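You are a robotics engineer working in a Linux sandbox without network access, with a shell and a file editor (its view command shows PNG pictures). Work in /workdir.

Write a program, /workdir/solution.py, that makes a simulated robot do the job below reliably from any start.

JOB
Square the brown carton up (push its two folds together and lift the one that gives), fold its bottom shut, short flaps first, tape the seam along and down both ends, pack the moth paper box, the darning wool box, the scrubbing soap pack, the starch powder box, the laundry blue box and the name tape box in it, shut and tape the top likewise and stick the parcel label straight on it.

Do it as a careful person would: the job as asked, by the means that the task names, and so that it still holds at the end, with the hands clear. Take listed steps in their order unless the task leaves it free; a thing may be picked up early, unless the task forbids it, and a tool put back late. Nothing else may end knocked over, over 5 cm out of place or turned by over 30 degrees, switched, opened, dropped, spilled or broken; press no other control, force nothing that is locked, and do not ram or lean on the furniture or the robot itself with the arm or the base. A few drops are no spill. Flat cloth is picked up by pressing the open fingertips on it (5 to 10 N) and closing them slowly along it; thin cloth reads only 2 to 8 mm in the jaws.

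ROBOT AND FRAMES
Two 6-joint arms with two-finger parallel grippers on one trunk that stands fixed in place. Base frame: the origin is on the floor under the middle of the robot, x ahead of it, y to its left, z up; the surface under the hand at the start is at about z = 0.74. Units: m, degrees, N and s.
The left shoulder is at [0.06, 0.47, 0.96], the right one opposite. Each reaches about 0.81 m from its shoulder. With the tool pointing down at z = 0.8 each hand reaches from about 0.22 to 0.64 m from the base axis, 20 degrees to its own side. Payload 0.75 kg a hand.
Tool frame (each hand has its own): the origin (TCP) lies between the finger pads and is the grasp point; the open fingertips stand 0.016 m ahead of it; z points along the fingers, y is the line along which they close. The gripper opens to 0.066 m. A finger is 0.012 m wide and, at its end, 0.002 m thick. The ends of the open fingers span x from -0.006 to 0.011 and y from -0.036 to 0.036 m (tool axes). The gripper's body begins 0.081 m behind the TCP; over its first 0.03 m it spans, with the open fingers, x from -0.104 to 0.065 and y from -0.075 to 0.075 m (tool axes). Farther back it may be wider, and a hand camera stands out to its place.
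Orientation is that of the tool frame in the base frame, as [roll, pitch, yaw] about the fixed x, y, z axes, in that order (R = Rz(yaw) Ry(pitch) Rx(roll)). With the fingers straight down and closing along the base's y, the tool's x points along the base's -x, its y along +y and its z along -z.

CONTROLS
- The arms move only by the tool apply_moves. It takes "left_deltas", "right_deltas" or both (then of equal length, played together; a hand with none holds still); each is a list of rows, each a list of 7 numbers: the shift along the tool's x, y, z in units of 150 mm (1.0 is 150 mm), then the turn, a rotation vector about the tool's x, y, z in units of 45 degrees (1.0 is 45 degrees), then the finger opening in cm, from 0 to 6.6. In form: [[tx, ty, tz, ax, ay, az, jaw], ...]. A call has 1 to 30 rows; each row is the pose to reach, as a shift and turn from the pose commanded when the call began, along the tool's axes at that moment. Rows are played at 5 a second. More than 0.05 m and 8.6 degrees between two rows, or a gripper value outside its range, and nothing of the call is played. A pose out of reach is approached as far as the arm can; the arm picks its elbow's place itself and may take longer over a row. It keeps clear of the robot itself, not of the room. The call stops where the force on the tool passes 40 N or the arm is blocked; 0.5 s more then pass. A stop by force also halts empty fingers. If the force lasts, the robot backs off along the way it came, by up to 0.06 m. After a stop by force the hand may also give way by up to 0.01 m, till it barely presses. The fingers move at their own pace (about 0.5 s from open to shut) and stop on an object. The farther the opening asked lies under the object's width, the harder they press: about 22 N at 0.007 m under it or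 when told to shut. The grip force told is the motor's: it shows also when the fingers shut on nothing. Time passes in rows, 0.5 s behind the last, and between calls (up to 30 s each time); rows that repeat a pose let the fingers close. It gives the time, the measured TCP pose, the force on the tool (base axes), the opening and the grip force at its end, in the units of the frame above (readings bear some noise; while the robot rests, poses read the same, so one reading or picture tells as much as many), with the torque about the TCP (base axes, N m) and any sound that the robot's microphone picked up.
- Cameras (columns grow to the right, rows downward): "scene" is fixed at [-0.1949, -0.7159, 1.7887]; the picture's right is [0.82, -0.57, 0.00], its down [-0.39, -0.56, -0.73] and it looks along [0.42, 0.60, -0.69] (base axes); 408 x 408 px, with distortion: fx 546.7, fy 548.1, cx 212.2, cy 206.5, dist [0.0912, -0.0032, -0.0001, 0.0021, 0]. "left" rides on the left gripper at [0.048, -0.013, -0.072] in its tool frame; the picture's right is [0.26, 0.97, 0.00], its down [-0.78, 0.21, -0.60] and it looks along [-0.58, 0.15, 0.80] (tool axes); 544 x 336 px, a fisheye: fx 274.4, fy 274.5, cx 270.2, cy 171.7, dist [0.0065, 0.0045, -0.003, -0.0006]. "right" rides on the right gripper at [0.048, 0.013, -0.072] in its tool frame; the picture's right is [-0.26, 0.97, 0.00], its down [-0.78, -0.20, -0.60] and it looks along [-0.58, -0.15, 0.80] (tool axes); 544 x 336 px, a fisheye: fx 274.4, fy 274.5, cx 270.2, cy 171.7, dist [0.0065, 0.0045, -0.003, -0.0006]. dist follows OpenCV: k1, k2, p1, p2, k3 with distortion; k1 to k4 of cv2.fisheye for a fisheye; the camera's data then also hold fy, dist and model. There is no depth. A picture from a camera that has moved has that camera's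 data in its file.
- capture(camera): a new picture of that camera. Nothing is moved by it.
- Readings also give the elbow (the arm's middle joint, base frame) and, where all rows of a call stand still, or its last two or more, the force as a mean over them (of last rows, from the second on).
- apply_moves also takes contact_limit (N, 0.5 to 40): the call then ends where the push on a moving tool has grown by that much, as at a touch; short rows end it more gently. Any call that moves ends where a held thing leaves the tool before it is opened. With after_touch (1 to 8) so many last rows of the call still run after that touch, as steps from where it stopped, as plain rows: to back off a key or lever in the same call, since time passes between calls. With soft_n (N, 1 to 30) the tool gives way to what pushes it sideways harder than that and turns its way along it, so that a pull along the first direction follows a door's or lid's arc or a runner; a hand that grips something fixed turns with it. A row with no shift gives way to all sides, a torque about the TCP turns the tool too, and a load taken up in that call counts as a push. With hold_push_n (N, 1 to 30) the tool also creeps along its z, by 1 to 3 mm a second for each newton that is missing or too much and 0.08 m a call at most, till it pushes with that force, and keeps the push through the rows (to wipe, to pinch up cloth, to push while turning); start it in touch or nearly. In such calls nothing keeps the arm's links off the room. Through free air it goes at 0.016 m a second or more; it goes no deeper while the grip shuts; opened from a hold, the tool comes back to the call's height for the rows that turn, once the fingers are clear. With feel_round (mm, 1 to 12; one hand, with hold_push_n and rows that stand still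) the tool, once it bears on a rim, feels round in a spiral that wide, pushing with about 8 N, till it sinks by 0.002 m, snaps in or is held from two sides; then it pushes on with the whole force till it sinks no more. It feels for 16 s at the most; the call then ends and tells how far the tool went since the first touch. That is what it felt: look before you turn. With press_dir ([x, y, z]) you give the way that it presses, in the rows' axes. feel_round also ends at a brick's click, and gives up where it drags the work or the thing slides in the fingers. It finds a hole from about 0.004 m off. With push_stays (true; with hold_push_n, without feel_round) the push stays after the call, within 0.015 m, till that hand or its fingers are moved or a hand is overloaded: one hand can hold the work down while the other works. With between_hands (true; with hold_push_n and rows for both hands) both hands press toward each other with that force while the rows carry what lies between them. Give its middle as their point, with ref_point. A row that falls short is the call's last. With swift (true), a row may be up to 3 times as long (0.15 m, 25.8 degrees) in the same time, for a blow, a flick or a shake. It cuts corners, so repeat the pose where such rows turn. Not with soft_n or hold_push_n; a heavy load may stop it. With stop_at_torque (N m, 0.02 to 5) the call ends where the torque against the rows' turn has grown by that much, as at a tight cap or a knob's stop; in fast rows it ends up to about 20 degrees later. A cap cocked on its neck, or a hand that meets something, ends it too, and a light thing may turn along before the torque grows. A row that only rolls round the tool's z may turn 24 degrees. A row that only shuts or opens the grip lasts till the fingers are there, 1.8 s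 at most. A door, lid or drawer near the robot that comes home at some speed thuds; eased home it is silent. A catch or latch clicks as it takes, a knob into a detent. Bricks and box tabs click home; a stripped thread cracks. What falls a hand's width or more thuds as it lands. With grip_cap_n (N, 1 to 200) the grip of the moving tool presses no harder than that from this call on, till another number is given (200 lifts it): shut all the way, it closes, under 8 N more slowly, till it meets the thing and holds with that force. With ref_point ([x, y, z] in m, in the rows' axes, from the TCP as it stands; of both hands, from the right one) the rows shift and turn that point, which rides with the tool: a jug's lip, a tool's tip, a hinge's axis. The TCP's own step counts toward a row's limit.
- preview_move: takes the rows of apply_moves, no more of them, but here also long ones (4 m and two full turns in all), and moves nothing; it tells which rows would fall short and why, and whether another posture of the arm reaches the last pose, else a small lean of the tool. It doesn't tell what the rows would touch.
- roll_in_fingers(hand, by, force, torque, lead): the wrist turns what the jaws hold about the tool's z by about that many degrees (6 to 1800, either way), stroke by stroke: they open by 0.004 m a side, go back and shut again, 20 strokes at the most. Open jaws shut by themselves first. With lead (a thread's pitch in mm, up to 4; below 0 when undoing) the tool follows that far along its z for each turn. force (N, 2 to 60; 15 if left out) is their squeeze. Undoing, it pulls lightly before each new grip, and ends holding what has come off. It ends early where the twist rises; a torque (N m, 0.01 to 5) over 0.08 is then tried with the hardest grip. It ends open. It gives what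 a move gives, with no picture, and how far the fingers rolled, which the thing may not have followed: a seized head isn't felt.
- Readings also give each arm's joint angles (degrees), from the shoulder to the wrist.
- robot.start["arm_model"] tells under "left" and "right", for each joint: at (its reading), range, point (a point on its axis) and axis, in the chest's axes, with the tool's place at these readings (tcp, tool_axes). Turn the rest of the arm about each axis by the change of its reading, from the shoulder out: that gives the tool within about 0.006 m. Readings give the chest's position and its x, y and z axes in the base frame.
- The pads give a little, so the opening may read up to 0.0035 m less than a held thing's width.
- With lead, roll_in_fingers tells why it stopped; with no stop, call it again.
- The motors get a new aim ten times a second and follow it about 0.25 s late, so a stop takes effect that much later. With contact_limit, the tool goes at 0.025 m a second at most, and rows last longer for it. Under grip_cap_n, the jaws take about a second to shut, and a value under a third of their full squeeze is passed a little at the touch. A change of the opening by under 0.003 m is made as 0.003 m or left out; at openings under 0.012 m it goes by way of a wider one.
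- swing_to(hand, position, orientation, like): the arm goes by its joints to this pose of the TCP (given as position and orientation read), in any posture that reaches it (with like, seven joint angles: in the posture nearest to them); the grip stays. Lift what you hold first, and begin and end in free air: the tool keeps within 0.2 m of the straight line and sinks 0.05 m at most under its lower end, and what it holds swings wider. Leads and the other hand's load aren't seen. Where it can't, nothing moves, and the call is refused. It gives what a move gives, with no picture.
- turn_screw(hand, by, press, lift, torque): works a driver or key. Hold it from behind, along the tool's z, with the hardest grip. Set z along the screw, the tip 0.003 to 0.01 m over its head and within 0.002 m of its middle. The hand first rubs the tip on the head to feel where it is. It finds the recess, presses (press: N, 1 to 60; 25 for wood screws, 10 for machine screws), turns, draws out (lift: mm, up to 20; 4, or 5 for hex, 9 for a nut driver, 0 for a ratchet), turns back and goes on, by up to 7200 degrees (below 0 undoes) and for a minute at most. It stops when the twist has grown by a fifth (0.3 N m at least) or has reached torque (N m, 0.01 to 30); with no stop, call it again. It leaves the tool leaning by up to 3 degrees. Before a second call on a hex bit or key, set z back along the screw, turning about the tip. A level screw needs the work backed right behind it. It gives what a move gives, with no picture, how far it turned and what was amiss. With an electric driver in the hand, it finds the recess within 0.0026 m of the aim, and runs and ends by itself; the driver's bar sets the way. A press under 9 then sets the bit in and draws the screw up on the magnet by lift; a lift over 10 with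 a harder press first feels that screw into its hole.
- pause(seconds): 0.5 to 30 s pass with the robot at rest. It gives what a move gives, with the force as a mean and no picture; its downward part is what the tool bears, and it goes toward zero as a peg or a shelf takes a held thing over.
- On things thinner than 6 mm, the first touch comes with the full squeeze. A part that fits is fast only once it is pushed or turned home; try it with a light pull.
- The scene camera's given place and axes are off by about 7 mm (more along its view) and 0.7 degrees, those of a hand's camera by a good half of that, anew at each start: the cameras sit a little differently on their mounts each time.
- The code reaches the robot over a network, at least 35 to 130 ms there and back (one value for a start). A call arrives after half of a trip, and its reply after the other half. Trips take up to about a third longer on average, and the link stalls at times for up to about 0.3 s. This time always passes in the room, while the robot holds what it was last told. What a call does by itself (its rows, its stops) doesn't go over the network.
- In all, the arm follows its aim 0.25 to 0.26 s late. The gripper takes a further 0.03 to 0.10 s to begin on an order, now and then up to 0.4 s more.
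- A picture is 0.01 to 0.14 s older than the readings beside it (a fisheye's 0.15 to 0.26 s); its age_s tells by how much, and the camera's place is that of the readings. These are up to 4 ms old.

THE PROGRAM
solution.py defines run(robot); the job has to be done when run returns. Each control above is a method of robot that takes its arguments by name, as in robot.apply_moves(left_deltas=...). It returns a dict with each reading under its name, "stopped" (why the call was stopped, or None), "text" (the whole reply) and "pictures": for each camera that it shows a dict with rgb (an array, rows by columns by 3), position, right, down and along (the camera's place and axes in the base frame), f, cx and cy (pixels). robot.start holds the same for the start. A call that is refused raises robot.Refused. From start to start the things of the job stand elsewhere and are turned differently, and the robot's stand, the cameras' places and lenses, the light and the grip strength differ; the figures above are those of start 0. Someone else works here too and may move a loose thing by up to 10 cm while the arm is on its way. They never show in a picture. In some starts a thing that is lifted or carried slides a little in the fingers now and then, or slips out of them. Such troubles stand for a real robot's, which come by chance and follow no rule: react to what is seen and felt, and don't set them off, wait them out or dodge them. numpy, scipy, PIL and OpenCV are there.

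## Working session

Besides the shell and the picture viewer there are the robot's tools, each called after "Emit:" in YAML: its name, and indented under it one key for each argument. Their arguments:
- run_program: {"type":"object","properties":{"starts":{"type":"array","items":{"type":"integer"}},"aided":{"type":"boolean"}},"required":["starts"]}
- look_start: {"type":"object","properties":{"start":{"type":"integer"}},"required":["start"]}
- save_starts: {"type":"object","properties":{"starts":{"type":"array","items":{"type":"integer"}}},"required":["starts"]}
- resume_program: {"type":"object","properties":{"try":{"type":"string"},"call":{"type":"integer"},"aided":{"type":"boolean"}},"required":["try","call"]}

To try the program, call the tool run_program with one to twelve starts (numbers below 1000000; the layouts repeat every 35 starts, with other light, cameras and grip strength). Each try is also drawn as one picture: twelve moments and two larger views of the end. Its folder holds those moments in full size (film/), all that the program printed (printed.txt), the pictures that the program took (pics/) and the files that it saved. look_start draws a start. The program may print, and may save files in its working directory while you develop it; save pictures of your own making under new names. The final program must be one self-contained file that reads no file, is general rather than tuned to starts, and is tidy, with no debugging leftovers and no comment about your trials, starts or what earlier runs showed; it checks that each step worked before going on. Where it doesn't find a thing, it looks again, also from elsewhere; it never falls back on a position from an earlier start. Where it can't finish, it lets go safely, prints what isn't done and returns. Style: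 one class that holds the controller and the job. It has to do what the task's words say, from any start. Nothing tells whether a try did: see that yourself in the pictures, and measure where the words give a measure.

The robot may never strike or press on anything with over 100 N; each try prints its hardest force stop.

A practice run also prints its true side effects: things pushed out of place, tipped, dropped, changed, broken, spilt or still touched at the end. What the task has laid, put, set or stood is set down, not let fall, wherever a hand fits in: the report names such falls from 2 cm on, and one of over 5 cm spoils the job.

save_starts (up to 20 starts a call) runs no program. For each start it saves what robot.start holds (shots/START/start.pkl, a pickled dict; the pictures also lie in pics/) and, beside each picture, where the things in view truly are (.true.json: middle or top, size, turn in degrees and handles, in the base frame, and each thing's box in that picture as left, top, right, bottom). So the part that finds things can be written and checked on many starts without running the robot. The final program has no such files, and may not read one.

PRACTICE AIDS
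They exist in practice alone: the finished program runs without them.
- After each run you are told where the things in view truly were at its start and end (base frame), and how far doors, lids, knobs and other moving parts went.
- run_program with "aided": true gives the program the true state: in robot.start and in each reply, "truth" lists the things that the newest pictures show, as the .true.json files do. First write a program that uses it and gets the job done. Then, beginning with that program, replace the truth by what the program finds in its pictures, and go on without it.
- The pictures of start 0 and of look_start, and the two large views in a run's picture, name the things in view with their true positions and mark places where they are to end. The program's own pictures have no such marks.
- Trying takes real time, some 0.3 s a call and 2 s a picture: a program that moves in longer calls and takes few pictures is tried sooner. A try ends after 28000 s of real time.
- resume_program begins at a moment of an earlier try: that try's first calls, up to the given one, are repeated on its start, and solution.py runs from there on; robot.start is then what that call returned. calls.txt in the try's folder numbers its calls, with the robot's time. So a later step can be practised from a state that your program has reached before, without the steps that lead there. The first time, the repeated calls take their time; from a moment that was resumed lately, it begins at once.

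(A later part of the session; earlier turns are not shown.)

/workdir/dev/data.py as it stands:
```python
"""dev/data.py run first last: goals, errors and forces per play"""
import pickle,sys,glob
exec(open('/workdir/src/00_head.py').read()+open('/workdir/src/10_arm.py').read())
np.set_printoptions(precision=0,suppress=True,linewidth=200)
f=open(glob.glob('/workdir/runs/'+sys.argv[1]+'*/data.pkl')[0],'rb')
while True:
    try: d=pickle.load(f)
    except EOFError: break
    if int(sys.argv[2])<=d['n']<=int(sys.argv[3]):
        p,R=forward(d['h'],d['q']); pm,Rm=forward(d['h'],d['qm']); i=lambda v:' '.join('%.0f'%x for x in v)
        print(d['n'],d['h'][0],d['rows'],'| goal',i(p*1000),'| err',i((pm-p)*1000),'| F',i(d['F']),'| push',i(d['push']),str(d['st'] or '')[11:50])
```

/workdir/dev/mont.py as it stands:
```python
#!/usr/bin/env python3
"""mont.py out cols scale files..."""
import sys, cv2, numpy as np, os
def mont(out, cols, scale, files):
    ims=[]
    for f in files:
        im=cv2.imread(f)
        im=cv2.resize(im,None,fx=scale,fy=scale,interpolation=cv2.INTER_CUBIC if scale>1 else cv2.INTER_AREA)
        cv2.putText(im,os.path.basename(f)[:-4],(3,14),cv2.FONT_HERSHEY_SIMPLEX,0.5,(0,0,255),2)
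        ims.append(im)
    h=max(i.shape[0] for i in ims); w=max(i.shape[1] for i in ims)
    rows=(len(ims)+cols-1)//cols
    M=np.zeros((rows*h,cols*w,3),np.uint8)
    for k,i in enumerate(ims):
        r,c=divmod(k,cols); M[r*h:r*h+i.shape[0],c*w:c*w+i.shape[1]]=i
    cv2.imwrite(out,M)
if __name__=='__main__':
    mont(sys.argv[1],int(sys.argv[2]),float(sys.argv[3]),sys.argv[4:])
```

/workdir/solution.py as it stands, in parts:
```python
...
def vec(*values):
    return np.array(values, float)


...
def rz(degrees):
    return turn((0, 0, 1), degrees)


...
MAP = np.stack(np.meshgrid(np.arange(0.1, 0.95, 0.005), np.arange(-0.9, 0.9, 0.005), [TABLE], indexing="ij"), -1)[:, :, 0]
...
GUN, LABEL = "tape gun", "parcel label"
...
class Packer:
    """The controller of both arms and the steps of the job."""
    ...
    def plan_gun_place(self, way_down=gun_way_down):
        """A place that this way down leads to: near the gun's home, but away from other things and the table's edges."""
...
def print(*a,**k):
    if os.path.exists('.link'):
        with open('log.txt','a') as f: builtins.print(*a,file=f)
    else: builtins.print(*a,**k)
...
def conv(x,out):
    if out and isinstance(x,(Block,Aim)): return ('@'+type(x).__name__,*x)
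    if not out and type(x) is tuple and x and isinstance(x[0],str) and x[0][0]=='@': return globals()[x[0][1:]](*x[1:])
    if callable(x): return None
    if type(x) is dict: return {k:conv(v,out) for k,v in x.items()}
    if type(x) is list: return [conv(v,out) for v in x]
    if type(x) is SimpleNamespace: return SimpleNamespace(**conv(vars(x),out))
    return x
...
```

```bash
cd /workdir; for s in 70 71 83 102; do echo "== $s"; grep -E "^(---|Mishap|Stopped|CRASH)" runs/112_start$s/log.txt | grep -v let_go | uniq -c | cut -c1-200; done; for s in 73 76 77 87 94 97 99 104; do echo "== $s"; grep -E "^(Mishap|Stopped|CRASH|The label|While)" runs/112_start$s/log.txt | uniq -c | cut -c1-200; done
```

```text
== 70
      1 --- survey call 0 t=0
      1 --- make_room call 52 t=136
      1 --- square call 92 t=218
      1 --- turn_to call 160 t=365
      1 --- fold_flaps call 183 t=426
      1 --- tape call 225 t=548
      2 Mishap: the tape gun does not stay in its place.
      1 Stopped: the tape gun does not stay in its place. Not done: tape the bottom, make room, turn it upright, pack it, fold the top, tape the top, stick the label on, put the tape gun back.
== 71
      1 --- survey call 0 t=0
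      1 --- make_room call 49 t=128
      1 --- square call 104 t=232
      1 --- turn_to call 155 t=340
      1 --- fold_flaps call 177 t=404
      1 --- tape call 219 t=528
      1 Mishap: the tape gun slipped out.
      1 Mishap: the handle of the tape gun was not gripped.
      2 Mishap: the tape gun was not found.
      1 Stopped: the tape gun was not found. Not done: tape the bottom, make room, turn it upright, pack it, fold the top, tape the top, stick the label on, put the tape gun back.
== 83
      1 --- survey call 0 t=0
      1 --- make_room call 47 t=118
      1 --- square call 128 t=275
      1 --- turn_to call 178 t=380
      1 --- fold_flaps call 200 t=442
      1 --- tape call 274 t=652
      1 --- make_room call 407 t=949
      1 --- turn_to call 407 t=949
      1 --- pack call 447 t=1055
      7 Mishap: the moth paper box is out of reach.
      1 Mishap: the moth paper box is not in the carton.
      7 Mishap: the moth paper box is out of reach.
      1 Mishap: the moth paper box is not in the carton.
      7 Mishap: the moth paper box is out of reach.
      1 Stopped: the moth paper box is not in the carton. Not done: pack it, fold the top, tape the top, stick the label on, put the tape gun back.
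== 102
      1 --- survey call 0 t=0
      1 --- make_room call 82 t=192
      2 Mishap: there is no room for the tape gun.
      1 Stopped: there is no room for the tape gun. Not done: make room, square the carton, turn it bottom up, fold the bottom, tape the bottom, make room, turn it upright, pack it, fold the top, tape
== 73
      1 Mishap: the moth paper box was not gripped.
== 76
== 77
      1 Mishap: the tape gun slipped out.
== 87
      1 Mishap: the left arm was held up on its way: stopped in row 6 (left hand): the held thing left the tool; the commanded pose is now the measured one.
      1 Mishap: the scrubbing soap pack slipped out.
      1 Mishap: the left arm was held up on its way: stopped in row 5 (left hand): the held thing left the tool; the commanded pose is now the measured one.
      1 Mishap: the name tape box slipped out.
      1 Mishap: the tape gun slipped out.
== 94
      1 Mishap: a hand ran into something.
      5 Mishap: the roller caught on the edge.
== 97
      1 Mishap: the scrubbing soap pack slipped out.
      1 Mishap: the laundry blue box slipped out.
== 99
== 104
      1 Mishap: the left arm was held up on its way: stopped in row 3 (left hand): the arm was blocked; the commanded pose is now the measured one.
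```

View /workdir/runs/112_start87/film.png

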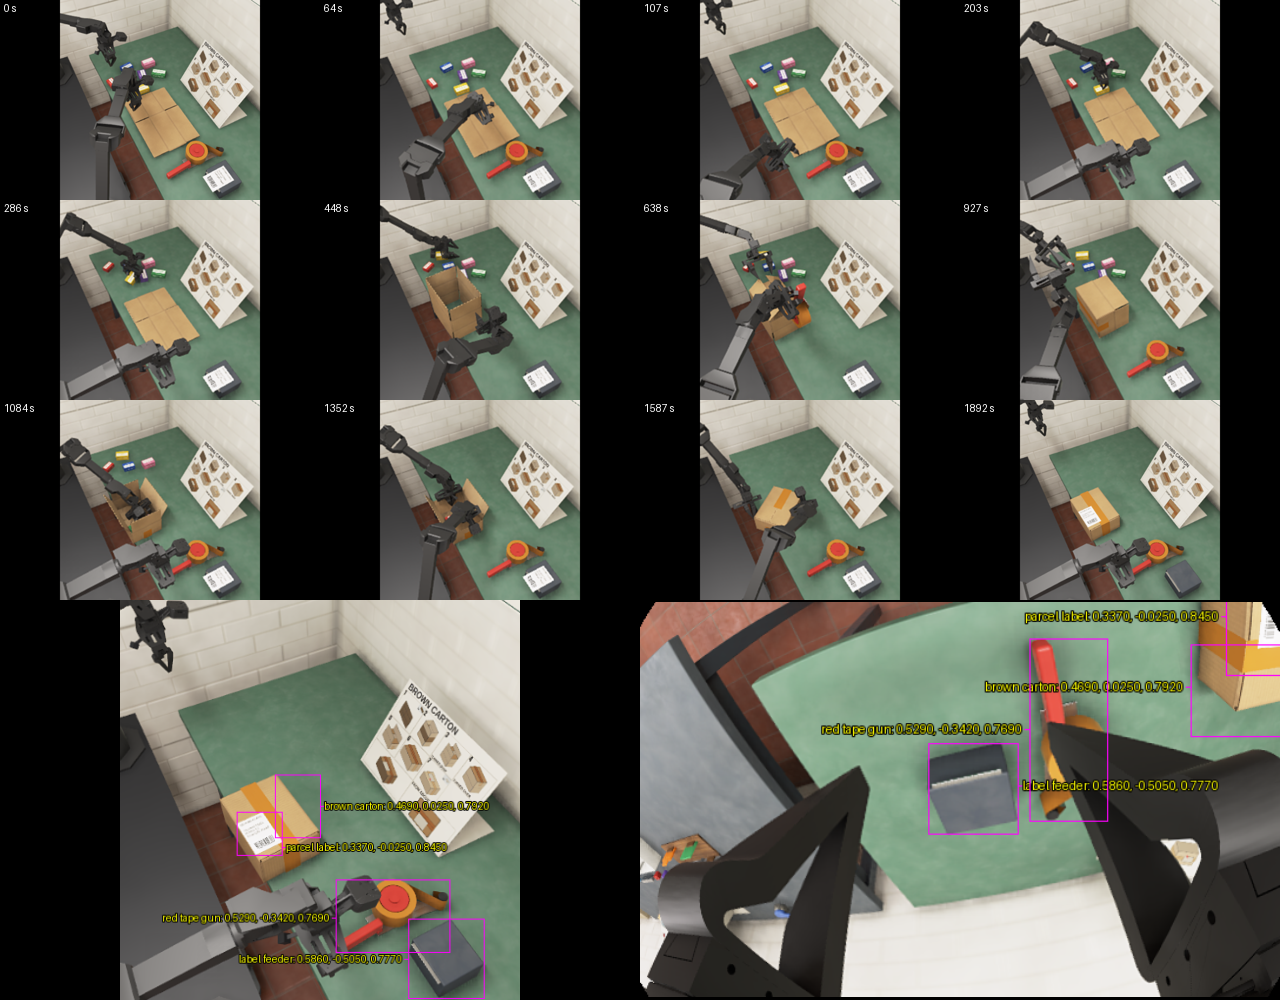

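```bash
cd /workdir; echo == 102; cut -c1-170 runs/112_start102/log.txt | head -50; echo == 71; sed -n '/--- tape call/,$p' runs/112_start71/log.txt | cut -c1-190 | head -40; echo == 70;  sed -n '/--- tape call/,$p' runs/112_start70/log.txt | cut -c1-190 | head -70
```

```text
== 102
--- survey call 0 t=0
  !! 2 right REACH
  see 82 tape gun ok [0.446 -0.196] 5 err [2 -1] -0 
  see 82 parcel l ok [0.462 -0.371] 4 err [-2 -0] -1 
  see 82 moth pap ok [0.623 0.297] -53 err [1 -7] -0 
  see 82 darning  NONE
  see 82 darning  NONE
  see 82 darning  ok [0.410 0.586] -26 err [5 -4] -1 
  see 82 scrubbin ok [0.480 0.451] -11 err [5 -7] -2 
  see 82 starch p ok [0.640 0.599] -85 err [3 -9] -0 
  see 82 laundry  ok [0.370 0.459] 22 err [6 -6] -0 
  see 82 name tap ok [0.653 0.117] -76 err [-1 -5] -2 
CHECKPOINT c82 call 82
--- make_room call 82 t=192
Mishap: there is no room for the tape gun.
--- let_go call 82 t=192
Mishap: there is no room for the tape gun.
--- let_go call 82 t=192
Stopped: there is no room for the tape gun. Not done: make room, square the carton, turn it bottom up, fold the bottom, tape the bottom, make room, turn it upright, pack 
== 71
--- tape call 219 t=528
  see 221 tape gun ok [0.514 -0.601] -0 err [7 5] -0 
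  carton 225 [0.382 0.023] -87 wall 91 [54 88 52 88] views 2
   T  C[0.296 0.018 0.876] yaw-88.0 tilt90 babo=53 bawa=90 frbo=53 in[0.383 0.021 0.921] y-88 lebo=94 lewa=90 ribo=92 riwa=90
  taped 225 right False
  tape_end 225 (0, 0)
CHECKPOINT c225 call 225
  see 228 tape gun ok [0.514 -0.600] 0 err [7 6] 0 
  >> 238 heard: thud | stopped in row 26 (right hand): the held thing left the tool; the commanded pose is now the measured one
Mishap: the tape gun slipped out.
--- let_go call 238 t=568
  see 240 tape gun NONE
  see 242 tape gun NONE
  see 244 tape gun NONE
  see 246 tape gun NONE
  see 248 tape gun NONE
  see 250 tape gun NONE
  see 252 tape gun NONE
  see 254 tape gun NONE
  see 260 tape gun NONE
  handle 260 [0.277 -0.479 0.781] 95 ([[0.277, -0.49, 0.761]], 95.0, 176)
Mishap: the handle of the tape gun was not gripped.
--- let_go call 266 t=624
  see 269 tape gun NONE
  see 271 tape gun NONE
  see 273 tape gun NONE
  see 276 tape gun NONE
  see 279 tape gun NONE
  see 281 tape gun NONE
  see 283 tape gun NONE
  see 285 tape gun NONE
  see 287 tape gun NONE
  see 289 tape gun NONE
  see 291 tape gun NONE
  see 293 tape gun NONE
  see 295 tape gun NONE
  see 297 tape gun NONE
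  see 299 tape gun NONE
Mishap: the tape gun was not found.
--- let_go call 299 t=694
== 70
--- tape call 225 t=548
  see 227 tape gun ok [0.602 -0.326] -60 err [7 -3] 1 
  carton 231 [0.384 0.021] -87 wall 89 [55 88 52 88] views 2
   T  C[0.292 0.018 0.876] yaw-87.0 tilt90 babo=53 bawa=91 frbo=53 in[0.379 0.022 0.921] y-87 lebo=92 lewa=89 ribo=92 riwa=89
  taped 231 right False
  tape_end 231 (0, 0)
CHECKPOINT c231 call 231
  see 234 tape gun ok [0.600 -0.324] -60 err [5 -1] 1 
  seat 248 [0.204 0.013 0.001]
  see 270 tape gun NONE
  see 276 tape gun NONE
  handle 276 [0.482 -0.329 0.817] 14 ([[0.468, -0.329, 0.826]], 14.0, 23)
  !! 282 right REACH
  !! 284 right REACH
  see 294 tape gun NONE
  see 300 tape gun NONE
  handle 300 [0.389 -0.213 0.759] -15 ([[0.377, -0.213, 0.761]], -15.0, 176)
  !! 306 right REACH
  !! 308 right REACH
  see 317 tape gun ok [0.446 -0.206] 0 err [7 -1] 0 
  see 319 tape gun ok [0.444 -0.207] 0 err [5 -2] 0 
  see 336 tape gun NONE
  see 342 tape gun NONE
  handle 342 [0.478 -0.326 0.819] 14 ([[0.464, -0.326, 0.826]], 14.0, 23)
  !! 348 right REACH
  !! 350 right REACH
  see 360 tape gun NONE
  see 366 tape gun NONE
  handle 366 [0.402 -0.214 0.761] -13 ([[0.39, -0.213, 0.761]], -15.0, 176)
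  !! 370 right REACH
  !! 372 right REACH
  see 381 tape gun ok [0.447 -0.207] 0 err [8 -1] 0 
  see 383 tape gun ok [0.445 -0.208] 0 err [6 -2] 0 
  see 400 tape gun NONE
  see 406 tape gun NONE
  handle 406 [0.477 -0.328 0.819] 14 ([[0.463, -0.327, 0.826]], 13.0, 23)
  !! 411 right REACH
  !! 413 right REACH
  see 423 tape gun NONE
  see 429 tape gun NONE
  handle 429 [0.395 -0.221 0.772] -15 ([[0.385, -0.215, 0.761]], -16.0, 175)
  !! 435 right REACH
  !! 437 right REACH
  see 447 tape gun ok [0.446 -0.204] -0 err [7 -1] -0 
  see 449 tape gun ok [0.445 -0.205] 0 err [6 -2] 0 
Mishap: the tape gun does not stay in its place.
--- let_go call 465 t=1071
  see 468 tape gun NONE
  see 470 tape gun NONE
  see 476 tape gun NONE
  handle 476 [0.478 -0.325 0.818] 13 ([[0.465, -0.325, 0.825]], 13.0, 23)
  !! 481 right REACH
  !! 483 right REACH
  see 493 tape gun NONE
  see 499 tape gun NONE
  handle 499 [0.400 -0.214 0.757] -15 ([[0.388, -0.214, 0.761]], -15.0, 175)
  !! 505 right REACH
  !! 507 right REACH
  see 516 tape gun ok [0.449 -0.206] 0 err [8 -1] 0 
  see 518 tape gun ok [0.448 -0.207] 0 err [7 -2] 0 
  see 535 tape gun NONE
  see 541 tape gun NONE
  handle 541 [0.478 -0.327 0.818] 13 ([[0.464, -0.327, 0.826]], 13.0, 23)
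  !! 547 right REACH
  !! 549 right REACH
  see 559 tape gun NONE
  see 565 tape gun NONE
  handle 565 [0.395 -0.217 0.759] -15 ([[0.383, -0.216, 0.761]], -15.0, 176)
  !! 571 right REACH
  !! 573 right REACH
```

```bash
cd /workdir; head -22 runs/112_start70/log.txt | cut -c1-150; cat > tmp/st.py <<'E'
import sys,pickle
src=open('/workdir/solution.py').read()
exec(src)
def load(run,c):
    class R: start=None
    st=conv(pickle.load(open(f'/workdir/runs/{run}/{c}.state','rb')),False)
    d=Packer.__new__(Packer); d.__dict__.update(st); return d
def chartpic(d,out,extra=()):
    im=np.repeat(np.uint8(d.free)[...,None]*90,3,2); im=cv2.resize(im,None,fx=3,fy=3,interpolation=0)
    def px(p): return int((p[1]-MAP[0,0,1])/.005*3),int((p[0]-MAP[0,0,0])/.005*3)
    for n,b in [*d.blocks.items(),('home',d.gun_home),('place',d.gun_place),*extra]:
        if n in('table','stand') or b is None: continue
        c=[b.centre[:2]+(rz(b.yaw)@vec(sx*b.size[0]/2,sy*b.size[1]/2,0))[:2] for sx,sy in((1,1),(1,-1),(-1,-1),(-1,1))]
        cv2.polylines(im,[np.array([px(p) for p in c])],True,{'home':(0,255,0),'place':(0,255,255),GUN:(0,0,255)}.get(n,(255,200,100)),1)
    cv2.imwrite(out,im[::-1,::-1])
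E
python3 - <<'E'
exec(open('/workdir/tmp/st.py').read())
d=load('112_start70','c231'); print(d.gun_home,d.gun_place,d.blocks['feeder'],d.blocks['board'],d.bench,d.plan_gun_place(),sep='\n'); chartpic(d,'tmp/a.png',[('x',d.plan_gun_place())])
d=load('112_start102','c82'); print(d.gun_home,d.gun_place,d.blocks['feeder'],d.blocks['board'],d.bench,sep='\n'); chartpic(d,'tmp/b.png')
cv2.imwrite('tmp/m.png',np.vstack([cv2.imread('tmp/a.png'),cv2.imread('tmp/b.png')]))
E
```

```text
--- survey call 0 t=0
  see 48 tape gun NONE
  see 48 tape gun NONE
  see 48 tape gun NONE
  see 48 tape gun NONE
  see 48 tape gun NONE
  see 48 tape gun NONE
  see 48 tape gun NONE
  see 48 tape gun NONE
  see 48 tape gun NONE
  see 48 tape gun NONE
  see 48 tape gun NONE
  see 48 tape gun NONE
  see 48 tape gun NONE
  see 48 tape gun NONE
  see 48 tape gun NONE
  see 48 tape gun NONE
  see 48 tape gun NONE
  see 48 tape gun NONE
  see 48 tape gun NONE
  see 48 tape gun NONE
  see 48 tape gun NONE
Block(centre=array([ 0.4651935 , -0.16288326,  0.74      ]), yaw=np.float64(-9.49184770775716), size=(0.307, 0.125), top=0.798)
Block(centre=array([ 0.6 , -0.33,  0.74]), yaw=-60, size=(0.307, 0.125), top=0.798)
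Block(centre=array([0.65743465, 0.05286365, 0.74      ]), yaw=np.float64(-85.75564926760347), size=(0.118, 0.12), top=0.815)
Block(centre=array([0.93  , 0.0975]), yaw=0, size=(0.3, np.float64(0.48500000000000043)), top=1.07)
[ 3.8e-01  1.5e-02 -8.6e+01]
Block(centre=array([ 0.54, -0.3 ,  0.74]), yaw=15, size=(0.307, 0.125), top=0.798)
Block(centre=array([ 0.44581597, -0.19573113,  0.74      ]), yaw=np.float64(4.693728978784435), size=(0.307, 0.125), top=0.798)
Block(centre=array([ 0.44581597, -0.19573113,  0.74      ]), yaw=np.float64(4.693728978784435), size=(0.307, 0.125), top=0.798)
Block(centre=array([ 0.48772572, -0.36920848,  0.74      ]), yaw=np.float64(4.147585506932586), size=(0.118, 0.12), top=0.815)
Block(centre=array([ 0.745 , -0.7875]), yaw=0, size=(0.3, np.float64(0.2250000000000002)), top=1.07)
[ 3.8e-01  1.5e-02 -8.6e+01]
```

View /workdir/tmp/m.png

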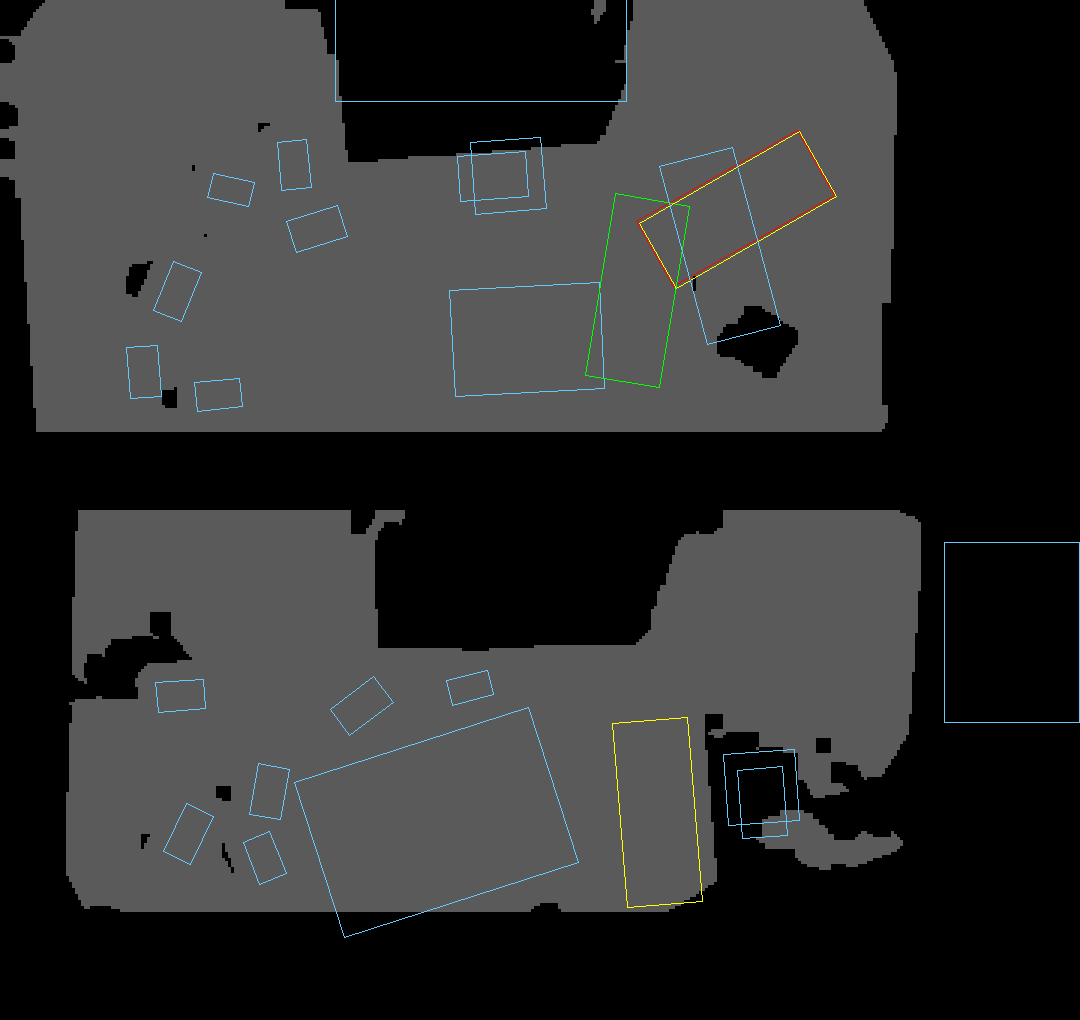

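```bash
cd /workdir; cat src/20_camera.py; ls runs/112_start102/v00*.png | wc -l; python3 dev/mont.py tmp/m.png 4 0.6 $(ls runs/112_start102/v00*.png | tail -8) $(ls runs/112_start70/v00[0-4]*.png | tail -8)
```

```text
# ---------------------------------------------------------------- hand cameras

# How far an arm may truly be from its readings: six joints (degrees), its camera's place (mm) and axes (degrees).
FAULT_SPREAD = vec(2, 0.7, 1, 4, 2.5, 3, 3, 3, 3, 0.3, 0.3, 0.3)
GRID = np.s_[2::4, 2::4]


def grown(mask, size):
    return cv2.dilate(mask.astype(np.uint8), np.ones((size, size), np.uint8)) > 0


def shrunk(mask, size):
    return ~grown(~mask, size)


def opened(mask, size):
    """The mask without its thin parts."""
    return mask & grown(shrunk(mask, size + 1), size + 3)


def hulls(mask):
    """The mask with each of its patches filled out to its convex hull."""
    filled = np.zeros(mask.shape, np.uint8)
    for contour in cv2.findContours(mask.astype(np.uint8), cv2.RETR_EXTERNAL, cv2.CHAIN_APPROX_SIMPLE)[0]:
        hull = cv2.convexHull(contour)
        cv2.fillPoly(filled, [hull if cv2.contourArea(hull) < 3 * cv2.contourArea(contour) else contour], 1)
    return filled > 0


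def colours(rgb):
    """Masks of the things' colours, and of the dark grey of the robot, which may hide them."""
    h, s, v = cv2.split(cv2.cvtColor(cv2.GaussianBlur(rgb.astype(np.float32) / 255, (3, 3), 0.7), cv2.COLOR_RGB2HSV))

    def tone(first, last, saturation, value=0.2):
        return ((h - first) % 360 < (last - first) % 360) & (s > saturation) & (v > value)

    def vivid(usual, excess):
        return s > (np.median(s[usual]) if usual.any() else 0.2) + excess

    green, white, red = tone(80, 180, 0.09), (s < 0.16) & (v > 0.62), tone(350, 14, 0.45)
    printed = {"green": green & vivid(green, 0.11), "purple": tone(245, 300, 0.2), "blue": tone(195, 240, 0.3), "red": red,
               "yellow": tone(42, 80, 0.65) | tone(47, 80, 0.52) | tone(56, 80, 0.38), "pink": tone(315, 2, 0.17, 0.3) & ~red}
    _, panels, stats, _ = cv2.connectedComponentsWithStats(np.uint8((white | (s < 0.3) & (v > 0.7)) & ~green), connectivity=4)
    masks = {"table": green & ~printed["green"], "white": white & ~green, "saturation": s, "gun": hulls(red),
             "grey": grown(shrunk((v < 0.56) & ((s < 0.27) | (s * v < 0.09)) & ~green | (v < 0.15), 5), 5)}
    dark = (v < 0.2) & ~tone(80, 180, 0.09, 0.13)
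    for name, mask in printed.items():
        core = shrunk(mask, 3)
        touching = np.bincount(panels[grown(core, 7)], minlength=len(stats))
        own = touching > 1.2 * np.sqrt(stats[:, cv2.CC_STAT_AREA])
        masks[name] = hulls(mask | (panels > 0) & own[panels] | dark & grown(core, 11))
    brown = (tone(24, 60, 0.24, 0.22) | tone(40, 64, 0.16, 0.92)) & ~masks["yellow"]
    masks["roll"] = opened((brown | masks["yellow"]) & vivid(brown, 0.13) & grown(red, 121), 3)
    masks["carton"] = opened(brown & ~masks["roll"], 4)
    masks["printed"] = np.any([masks[name] for name in printed], axis=0) | white & grown(hulls(masks["carton"]), 15)
    masks["grey"] |= grown(shrunk(tone(20, 75, 0.2, 0) & (v <= 0.24), 3), 3)
    return masks


def view_of(hand, q, picture):
    """A picture with its camera's place in the tool frame; q are the joint angles as they read."""
    p, R = forward(hand, q)
    camera = Rotation.from_matrix(np.column_stack([picture[key] for key in ("right", "down", "along")])).as_matrix()
    view = SimpleNamespace(hand=hand, q=q, eye=R.T @ (picture["position"] - p), mount=R.T @ camera, patches={},
                           lens=np.array([[picture["f"], 0, picture["cx"]], [0, picture["fy"], picture["cy"]], [0, 0, 1]]),
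                           dist=np.asarray(picture["dist"], float), masks=colours(picture["rgb"]))
    rows, columns = np.indices(picture["rgb"].shape[:2])
    view.rays = rays(view, np.stack([columns[GRID], rows[GRID]], axis=-1))
    return view


def place(view, fault):
    """Set the true place and axes of the view's camera."""
    p, R = forward(view.hand, view.q + fault[:6])
    view.origin, view.axes = p + R @ (view.eye + fault[6:9] / 1000), R @ from_rotvec(fault[9:]) @ view.mount
    return view


def rays(view, pixels):
    """Directions of pixels in the camera's axes."""
    flat = cv2.fisheye.undistortPoints(np.asarray(pixels, float).reshape(-1, 1, 2), view.lens, view.dist)[:, 0]
    directions = np.column_stack([flat, np.ones(len(flat))])
    return directions / np.linalg.norm(directions, axis=1, keepdims=True)


def project(view, points):
    """Pixels of points given in the base frame."""
    x, y, z = np.moveaxis((np.asarray(points) - view.origin) @ view.axes, -1, 0)
    radius = np.hypot(x, y) + 1e-12
    angle = np.minimum(np.arctan2(radius, z), 1.5)
    scale = angle * np.polyval([*view.dist[::-1], 1], angle ** 2) / radius
    return np.stack([x * scale, y * scale], axis=-1) * np.diag(view.lens)[:2] + view.lens[:2, 2]


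def shows(view, colour, points):
    """How much of a colour the points show, and which of them can be seen at all."""
    column, row = np.moveaxis(np.rint(project(view, points)).astype(int), -1, 0)
    height, width = view.masks[colour].shape
    inside = (column >= 0) & (column < width) & (row >= 0) & (row < height)
    column, row = column * inside, row * inside
    return inside * view.masks[colour][row, column], inside & ~view.masks["grey"][row, column]


def hidden(view, colour):
    """Where the robot, or the tape roll that looks much like it, may hide a colour."""
    return view.masks["grey"] & (colour != "white") | view.masks["roll"] & (colour == "carton")


def patches(view, colour):
    """A colour's patches: their areas and middles, the grid cells they fill and the rays along their borders.

    Borders are left out where the robot or the picture's edge cuts a patch off."""
    if colour not in view.patches:
        mask = shrunk(grown(view.masks[colour], 3), 3).astype(np.uint8)
        cut = np.pad(grown(hidden(view, colour), 7)[3:-3, 3:-3], 3, constant_values=True)
        found, filled = SimpleNamespace(middles=[], border=NOTHING), np.zeros_like(mask)
        hollow = colour == "carton"
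        for contour in cv2.findContours(mask, cv2.RETR_LIST if hollow else cv2.RETR_EXTERNAL, cv2.CHAIN_APPROX_NONE)[0]:
            area, contour = cv2.contourArea(contour), contour[:, 0]
            if area > (600 if hollow else 50):
                along = np.roll(contour, -2, axis=0) - np.roll(contour, 2, axis=0)
                outward = along[:, ::-1] * (-1, 1) / (np.linalg.norm(along, axis=1, keepdims=True) + 1e-9)
                border = rays(view, contour + 0.45 * outward)
                found.middles.append((area, unit(border.mean(axis=0))))
                found.border = np.vstack([found.border, border[~cut[contour[:, 1], contour[:, 0]]][::2]])
                cv2.drawContours(filled, [contour], 0, 1, cv2.FILLED)
        found.cells = (filled & (mask | ~view.masks["table"]) if hollow else filled)[GRID].ravel() > 0
        view.patches[colour] = found
    return view.patches[colour]


def beyond(view, solids, directions):
    """How many pixels the rays pass outside the silhouette of some convex solids; negative inside."""
    distances = []
    for corners in solids:
        corners = (corners - view.origin) @ view.axes
        middle = unit(corners.mean(axis=0))
        flat = corners[:, :2] - np.outer(corners @ middle, middle[:2])
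        hull = corners[cv2.convexHull(np.float32(flat / np.maximum(corners @ middle, 1e-3)[:, None]), returnPoints=False)[:, 0]]
        planes = np.cross(hull, np.roll(hull, -1, axis=0))
        planes /= np.linalg.norm(planes, axis=1, keepdims=True) * -np.sign(planes.sum(axis=0) @ middle) + 1e-15
        distances.append((directions @ planes.T).max(axis=1))
    return np.min(distances, axis=0) * view.lens[0, 0]


def adjust(residuals, start, spread, scales):
    """Robust least squares on pixel residuals, held near `start` by the given spreads."""
    x = np.array(start, float)
    for scale in scales:
        now = residuals(x)
        slopes = np.column_stack([(residuals(x + step) - now) / 0.01 for step in np.diag(0.01 * spread)])
        weighted = slopes.T * (0.1 / scale ** 2 / (1 + (now / (2 * scale)) ** 2) ** 2)
        x -= spread * np.linalg.solve(weighted @ slopes + np.eye(len(x)), weighted @ now + (x - start) / spread)
    return x


def agreement(views, colour, solids):
    """From 0 to 1: how well a colour fills the silhouette of the solids, and no more."""
    inside, around = [], []
    for view in views:
        cells, distances = patches(view, colour).cells, beyond(view, solids, view.rays)
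        seen = ~(hidden(view, colour) | view.masks["printed"] & (colour == "carton"))[GRID].ravel()
        inside.append(cells[(distances < -1.5) & seen])
        around.append(cells[(distances > 1.5) & (distances < 7) & seen])
    inside, around = np.concatenate(inside), np.concatenate(around)
    return inside.sum() / (len(inside) + 1) * (~around).sum() / (len(around) + 1)


def fit(views, colour, shape, starts, spread, enough=0.9):
    """The best agreement and the values for which `shape` gives it, tried from several starts."""
    best = -1, None
    for x in starts:
        for gate, scales in ((45, (24, 16, 12, 8)), (20, (8, 4, 4)), (7, (2, 2, 1, 1))):
            solids, borders = shape(x), [patches(view, colour).border for view in views]
            borders = [border[np.abs(beyond(view, solids, border)) < gate] for view, border in zip(views, borders)]

            def residuals(values):
                moved = shape(values)
                return np.concatenate([beyond(view, moved, border) for view, border in zip(views, borders)])

            x = adjust(residuals, x, spread, scales)
        best = max(best, (agreement(views, colour, shape(x)), x), key=lambda pair: pair[0])
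        if best[0] > enough:
            break
    return best


def spots(views, colour, height, count=3):
    """Where on the table the largest patches of a colour lie, taken at some height above it."""
    found = []
    for view in views:
        for area, middle in patches(view, colour).middles:
            ray = view.axes @ middle
            reach = (TABLE + height - view.origin[2]) / min(ray[2], -1e-3)
            x, y, _ = view.origin + reach * ray
            if 0.2 < x < 0.8 and abs(y) < 0.85:
                found.append((area * min(reach, 0.5) ** 2, x, y))
    return [(x, y) for _, x, y in sorted(found, reverse=True)[:count]]


MAP = np.stack(np.meshgrid(np.arange(0.1, 0.95, 0.005), np.arange(-0.9, 0.9, 0.005), [TABLE], indexing="ij"), -1)[:, :, 0]


def chart(views, colour):
    """For each cell of the table's plane, the share of the views that see a colour there."""
    hits, seen = np.sum([shows(view, colour, MAP) for view in views], axis=0)
    return hits / np.maximum(seen, 1)


def on_map(mask, points):
    """What a mask over the map holds at these points."""
    cells = np.rint((points[:, :2] - MAP[0, 0, :2]) / 0.005).astype(int)
    inside = ((cells >= 0) & (cells < mask.shape)).all(axis=1)
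    return inside * mask[tuple(cells.T * inside)]


def under(block, margin=0.0):
    """The cells of the map that a block covers."""
    return block.distances(MAP.reshape(-1, 3)).reshape(MAP.shape[:2]) < margin


def largest(mask):
    """The points of the map in its largest connected patch."""
    _, labels, stats, _ = cv2.connectedComponentsWithStats(mask.astype(np.uint8))
    return MAP[labels == 1 + stats[1:, cv2.CC_STAT_AREA].argmax()] if mask.any() else NOTHING
36
```

View /workdir/tmp/m.png

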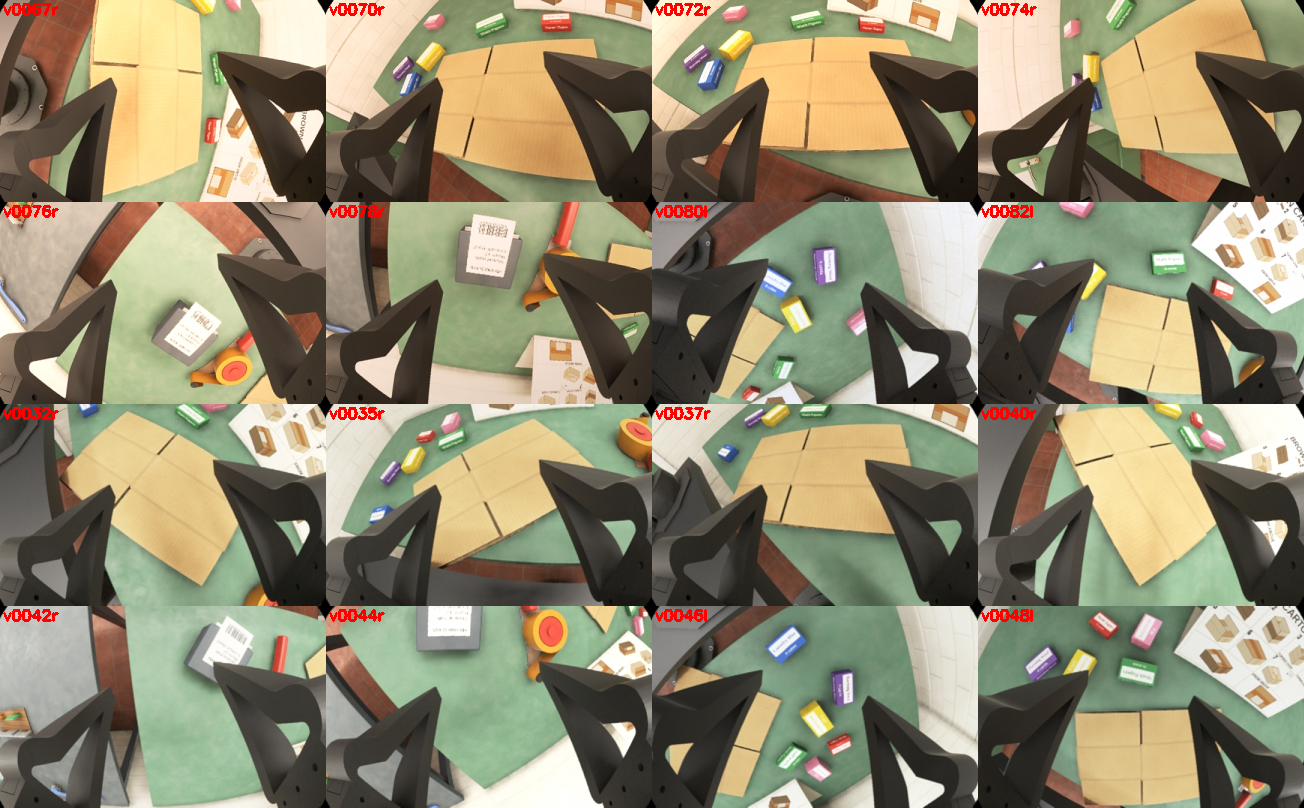

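```bash
cd /workdir; ls runs/112_start71/film runs/112_start71/v02[3-7]*.png | tr '\n' ' '; python3 dev/data.py 112_start71 228 268 | cut -c1-170; python3 dev/mont.py tmp/m.png 3 0.8 runs/112_start71/v0228r.png runs/112_start71/v025[468]*.png runs/112_start71/v0260*.png runs/112_start71/v0269*.png; grep -n "see \|RAKE\|Mishap\|!!" runs/112_start83/log.txt | head -40 | cut -c1-120
```

```text
runs/112_start71/v0240r.png runs/112_start71/v0242r.png runs/112_start71/v0244r.png runs/112_start71/v0246r.png runs/112_start71/v0248r.png runs/112_start71/v0250r.png runs/112_start71/v0252r.png runs/112_start71/v0254r.png runs/112_start71/v0256r.png runs/112_start71/v0258r.png runs/112_start71/v0260r.png runs/112_start71/v0269r.png runs/112_start71/v0271r.png runs/112_start71/v0273r.png runs/112_start71/v0276r.png runs/112_start71/v0279r.png  runs/112_start71/film: 00_0s.png 01_27s.png 02_74s.png 03_99s.png 04_145s.png 05_201s.png 06_252s.png 07_355s.png 08_446s.png 09_558s.png 10_769s.png 11_844s.png 229 r 2 | goal 464 -618 801 | err 3 -2 -0 | F -4 1 1 | push 0 0 0 
230 r 2 | goal 464 -618 801 | err 2 -1 -2 | F 3 -1 -1 | push 0 0 0 
231 r 2 | goal 464 -618 801 | err -1 0 -1 | F 5 -2 -1 | push 0 0 0 
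232 r 7 | goal 464 -618 766 | err -5 2 -2 | F -1 0 1 | push 0 0 0 
233 r 2 | goal 464 -618 766 | err 0 0 1 | F -3 2 2 | push 0 0 0 
234 r 8 | goal 464 -618 766 | err 1 -0 1 | F -3 1 1 | push 0 0 0 
235 r 9 | goal 464 -618 816 | err 3 -1 2 | F 2 0 -5 | push 0 0 0 
236 r 10 | goal 464 -618 936 | err -3 1 -1 | F 0 0 -6 | push 0 0 0 
237 r 4 | goal 464 -618 976 | err -2 1 -2 | F 0 -1 -6 | push 0 0 0 
239 r 18 | goal 361 -290 1026 | err -3 -0 -5 | F -2 -2 -2 | push 0 0 0 
241 r 15 | goal 365 -307 1023 | err 0 0 -0 | F 4 1 2 | push 0 0 0 
243 r 7 | goal 316 -329 1026 | err -1 -1 -1 | F 3 1 1 | push 0 0 0 
245 r 28 | goal 481 20 1059 | err 1 2 7 | F -2 -1 -0 | push 0 0 0 
247 r 21 | goal 339 -175 1023 | err -1 -2 -1 | F 3 2 0 | push 0 0 0 
249 r 8 | goal 446 -307 1000 | err 0 -4 1 | F -3 -1 -2 | push 0 0 0 
251 r 8 | goal 517 -243 994 | err 1 4 1 | F -4 -0 -1 | push 0 0 0 
253 r 11 | goal 317 -562 1026 | err -1 -3 -3 | F 3 -1 0 | push 0 0 0 
255 r 10 | goal 209 -431 1035 | err -1 4 2 | F 2 -0 0 | push 0 0 0 
257 r 15 | goal 229 -523 1036 | err 2 -1 -1 | F -2 -1 -2 | push 0 0 0 
259 r 5 | goal 242 -493 1111 | err 0 1 2 | F -2 0 -2 | push 0 0 0 
261 r 23 | goal 281 -523 895 | err -0 0 -2 | F 0 0 1 | push 0 0 0 
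262 r 3 | goal 281 -523 825 | err -2 -2 2 | F 0 0 0 | push 0 0 0 
263 r 2 | goal 281 -523 825 | err -1 -0 0 | F -2 0 0 | push 0 0 0 
264 r 8 | goal 276 -522 787 | err 0 0 0 | F -1 -1 -2 | push 0 0 0 row 8 (right hand): the force on the to
265 r 8 | goal 276 -522 787 | err 1 0 1 | F -1 -0 -1 | push 0 0 0 
266 r 4 | goal 276 -522 787 | err 2 -0 1 | F -0 -0 -2 | push 0 0 0 
267 r 6 | goal 278 -522 869 | err 1 1 2 | F -0 -0 -3 | push 0 0 0 
268 r 22 | goal 225 -439 1064 | err 0 1 1 | F 1 0 -3 | push 0 0 0 
2:  see 47 tape gun ok [0.478 -0.350] -1 err [4 2] 1 
3:  see 47 parcel l NONE
4:  see 47 parcel l NONE
5:  see 47 parcel l NONE
6:  see 47 parcel l NONE
7:  see 47 parcel l ok [0.360 -0.552] 32 err [-2 2] 0 
8:  see 47 moth pap ok [0.645 0.260] 76 err [-8 7] 6 
9:  see 47 darning  ok [0.437 0.376] 7 err [-9 3] 0 
10:  see 47 scrubbin ok [0.424 0.221] 6 err [-7 3] 1 
11:  see 47 starch p ok [0.574 0.442] 47 err [-9 5] 1 
12:  see 47 laundry  ok [0.390 0.464] -23 err [-10 2] -2 
13:  see 47 name tap ok [0.546 0.231] 30 err [-6 6] 0 
16:  see 49 tape gun ok [0.474 -0.350] -0 err [0 2] 2 
17:  see 52 tape gun ok [0.476 -0.348] 0 err [2 4] 2 
18:  see 69 tape gun ok [0.570 -0.441] -74 err [-2 1] 1 
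19:  see 72 scrubbin ok [0.423 0.222] 6 err [-8 4] 1 
20:  see 87 name tap ok [0.544 0.230] 30 err [-8 5] 0 
21:  see 103 moth pap ok [0.646 0.257] 71 err [-7 4] 1 
22:  see 113 moth pap ok [0.586 0.278] 67 err [-4 3] -2 
23:  see 115 darning  ok [0.436 0.377] 7 err [-10 4] 0 
56:  see 276 tape gun ok [0.574 -0.444] -73 err [2 -0] 2 
62:  see 283 tape gun ok [0.572 -0.447] -73 err [-0 -3] 2 
64:  see 317 tape gun ok [0.480 -0.346] -0 err [-0 4] 1 
69:  see 337 tape gun ok [0.479 -0.347] -0 err [-1 3] 1 
77:  see 364 tape gun ok [0.482 -0.345] 1 err [2 5] 2 
79:  see 399 tape gun ok [0.477 -0.348] 1 err [-0 5] 1 
101:Mishap: the moth paper box is out of reach.
106:  see 470 moth pap ok [0.586 0.279] 67 err [-4 4] -2 
108:Mishap: the moth paper box is out of reach.
113:  see 476 moth pap ok [0.586 0.278] 66 err [-4 3] -3 
115:Mishap: the moth paper box is out of reach.
120:  see 482 moth pap ok [0.586 0.278] 65 err [-4 3] -4 
122:Mishap: the moth paper box is out of reach.
127:  see 488 moth pap ok [0.586 0.278] 66 err [-4 3] -3 
129:Mishap: the moth paper box is out of reach.
134:  see 494 moth pap ok [0.586 0.278] 67 err [-4 3] -2 
136:Mishap: the moth paper box is out of reach.
141:  see 500 moth pap ok [0.586 0.278] 65 err [-4 3] -4 
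143:Mishap: the moth paper box is out of reach.
148:  see 506 moth pap ok [0.585 0.278] 66 err [-5 3] -3 
```

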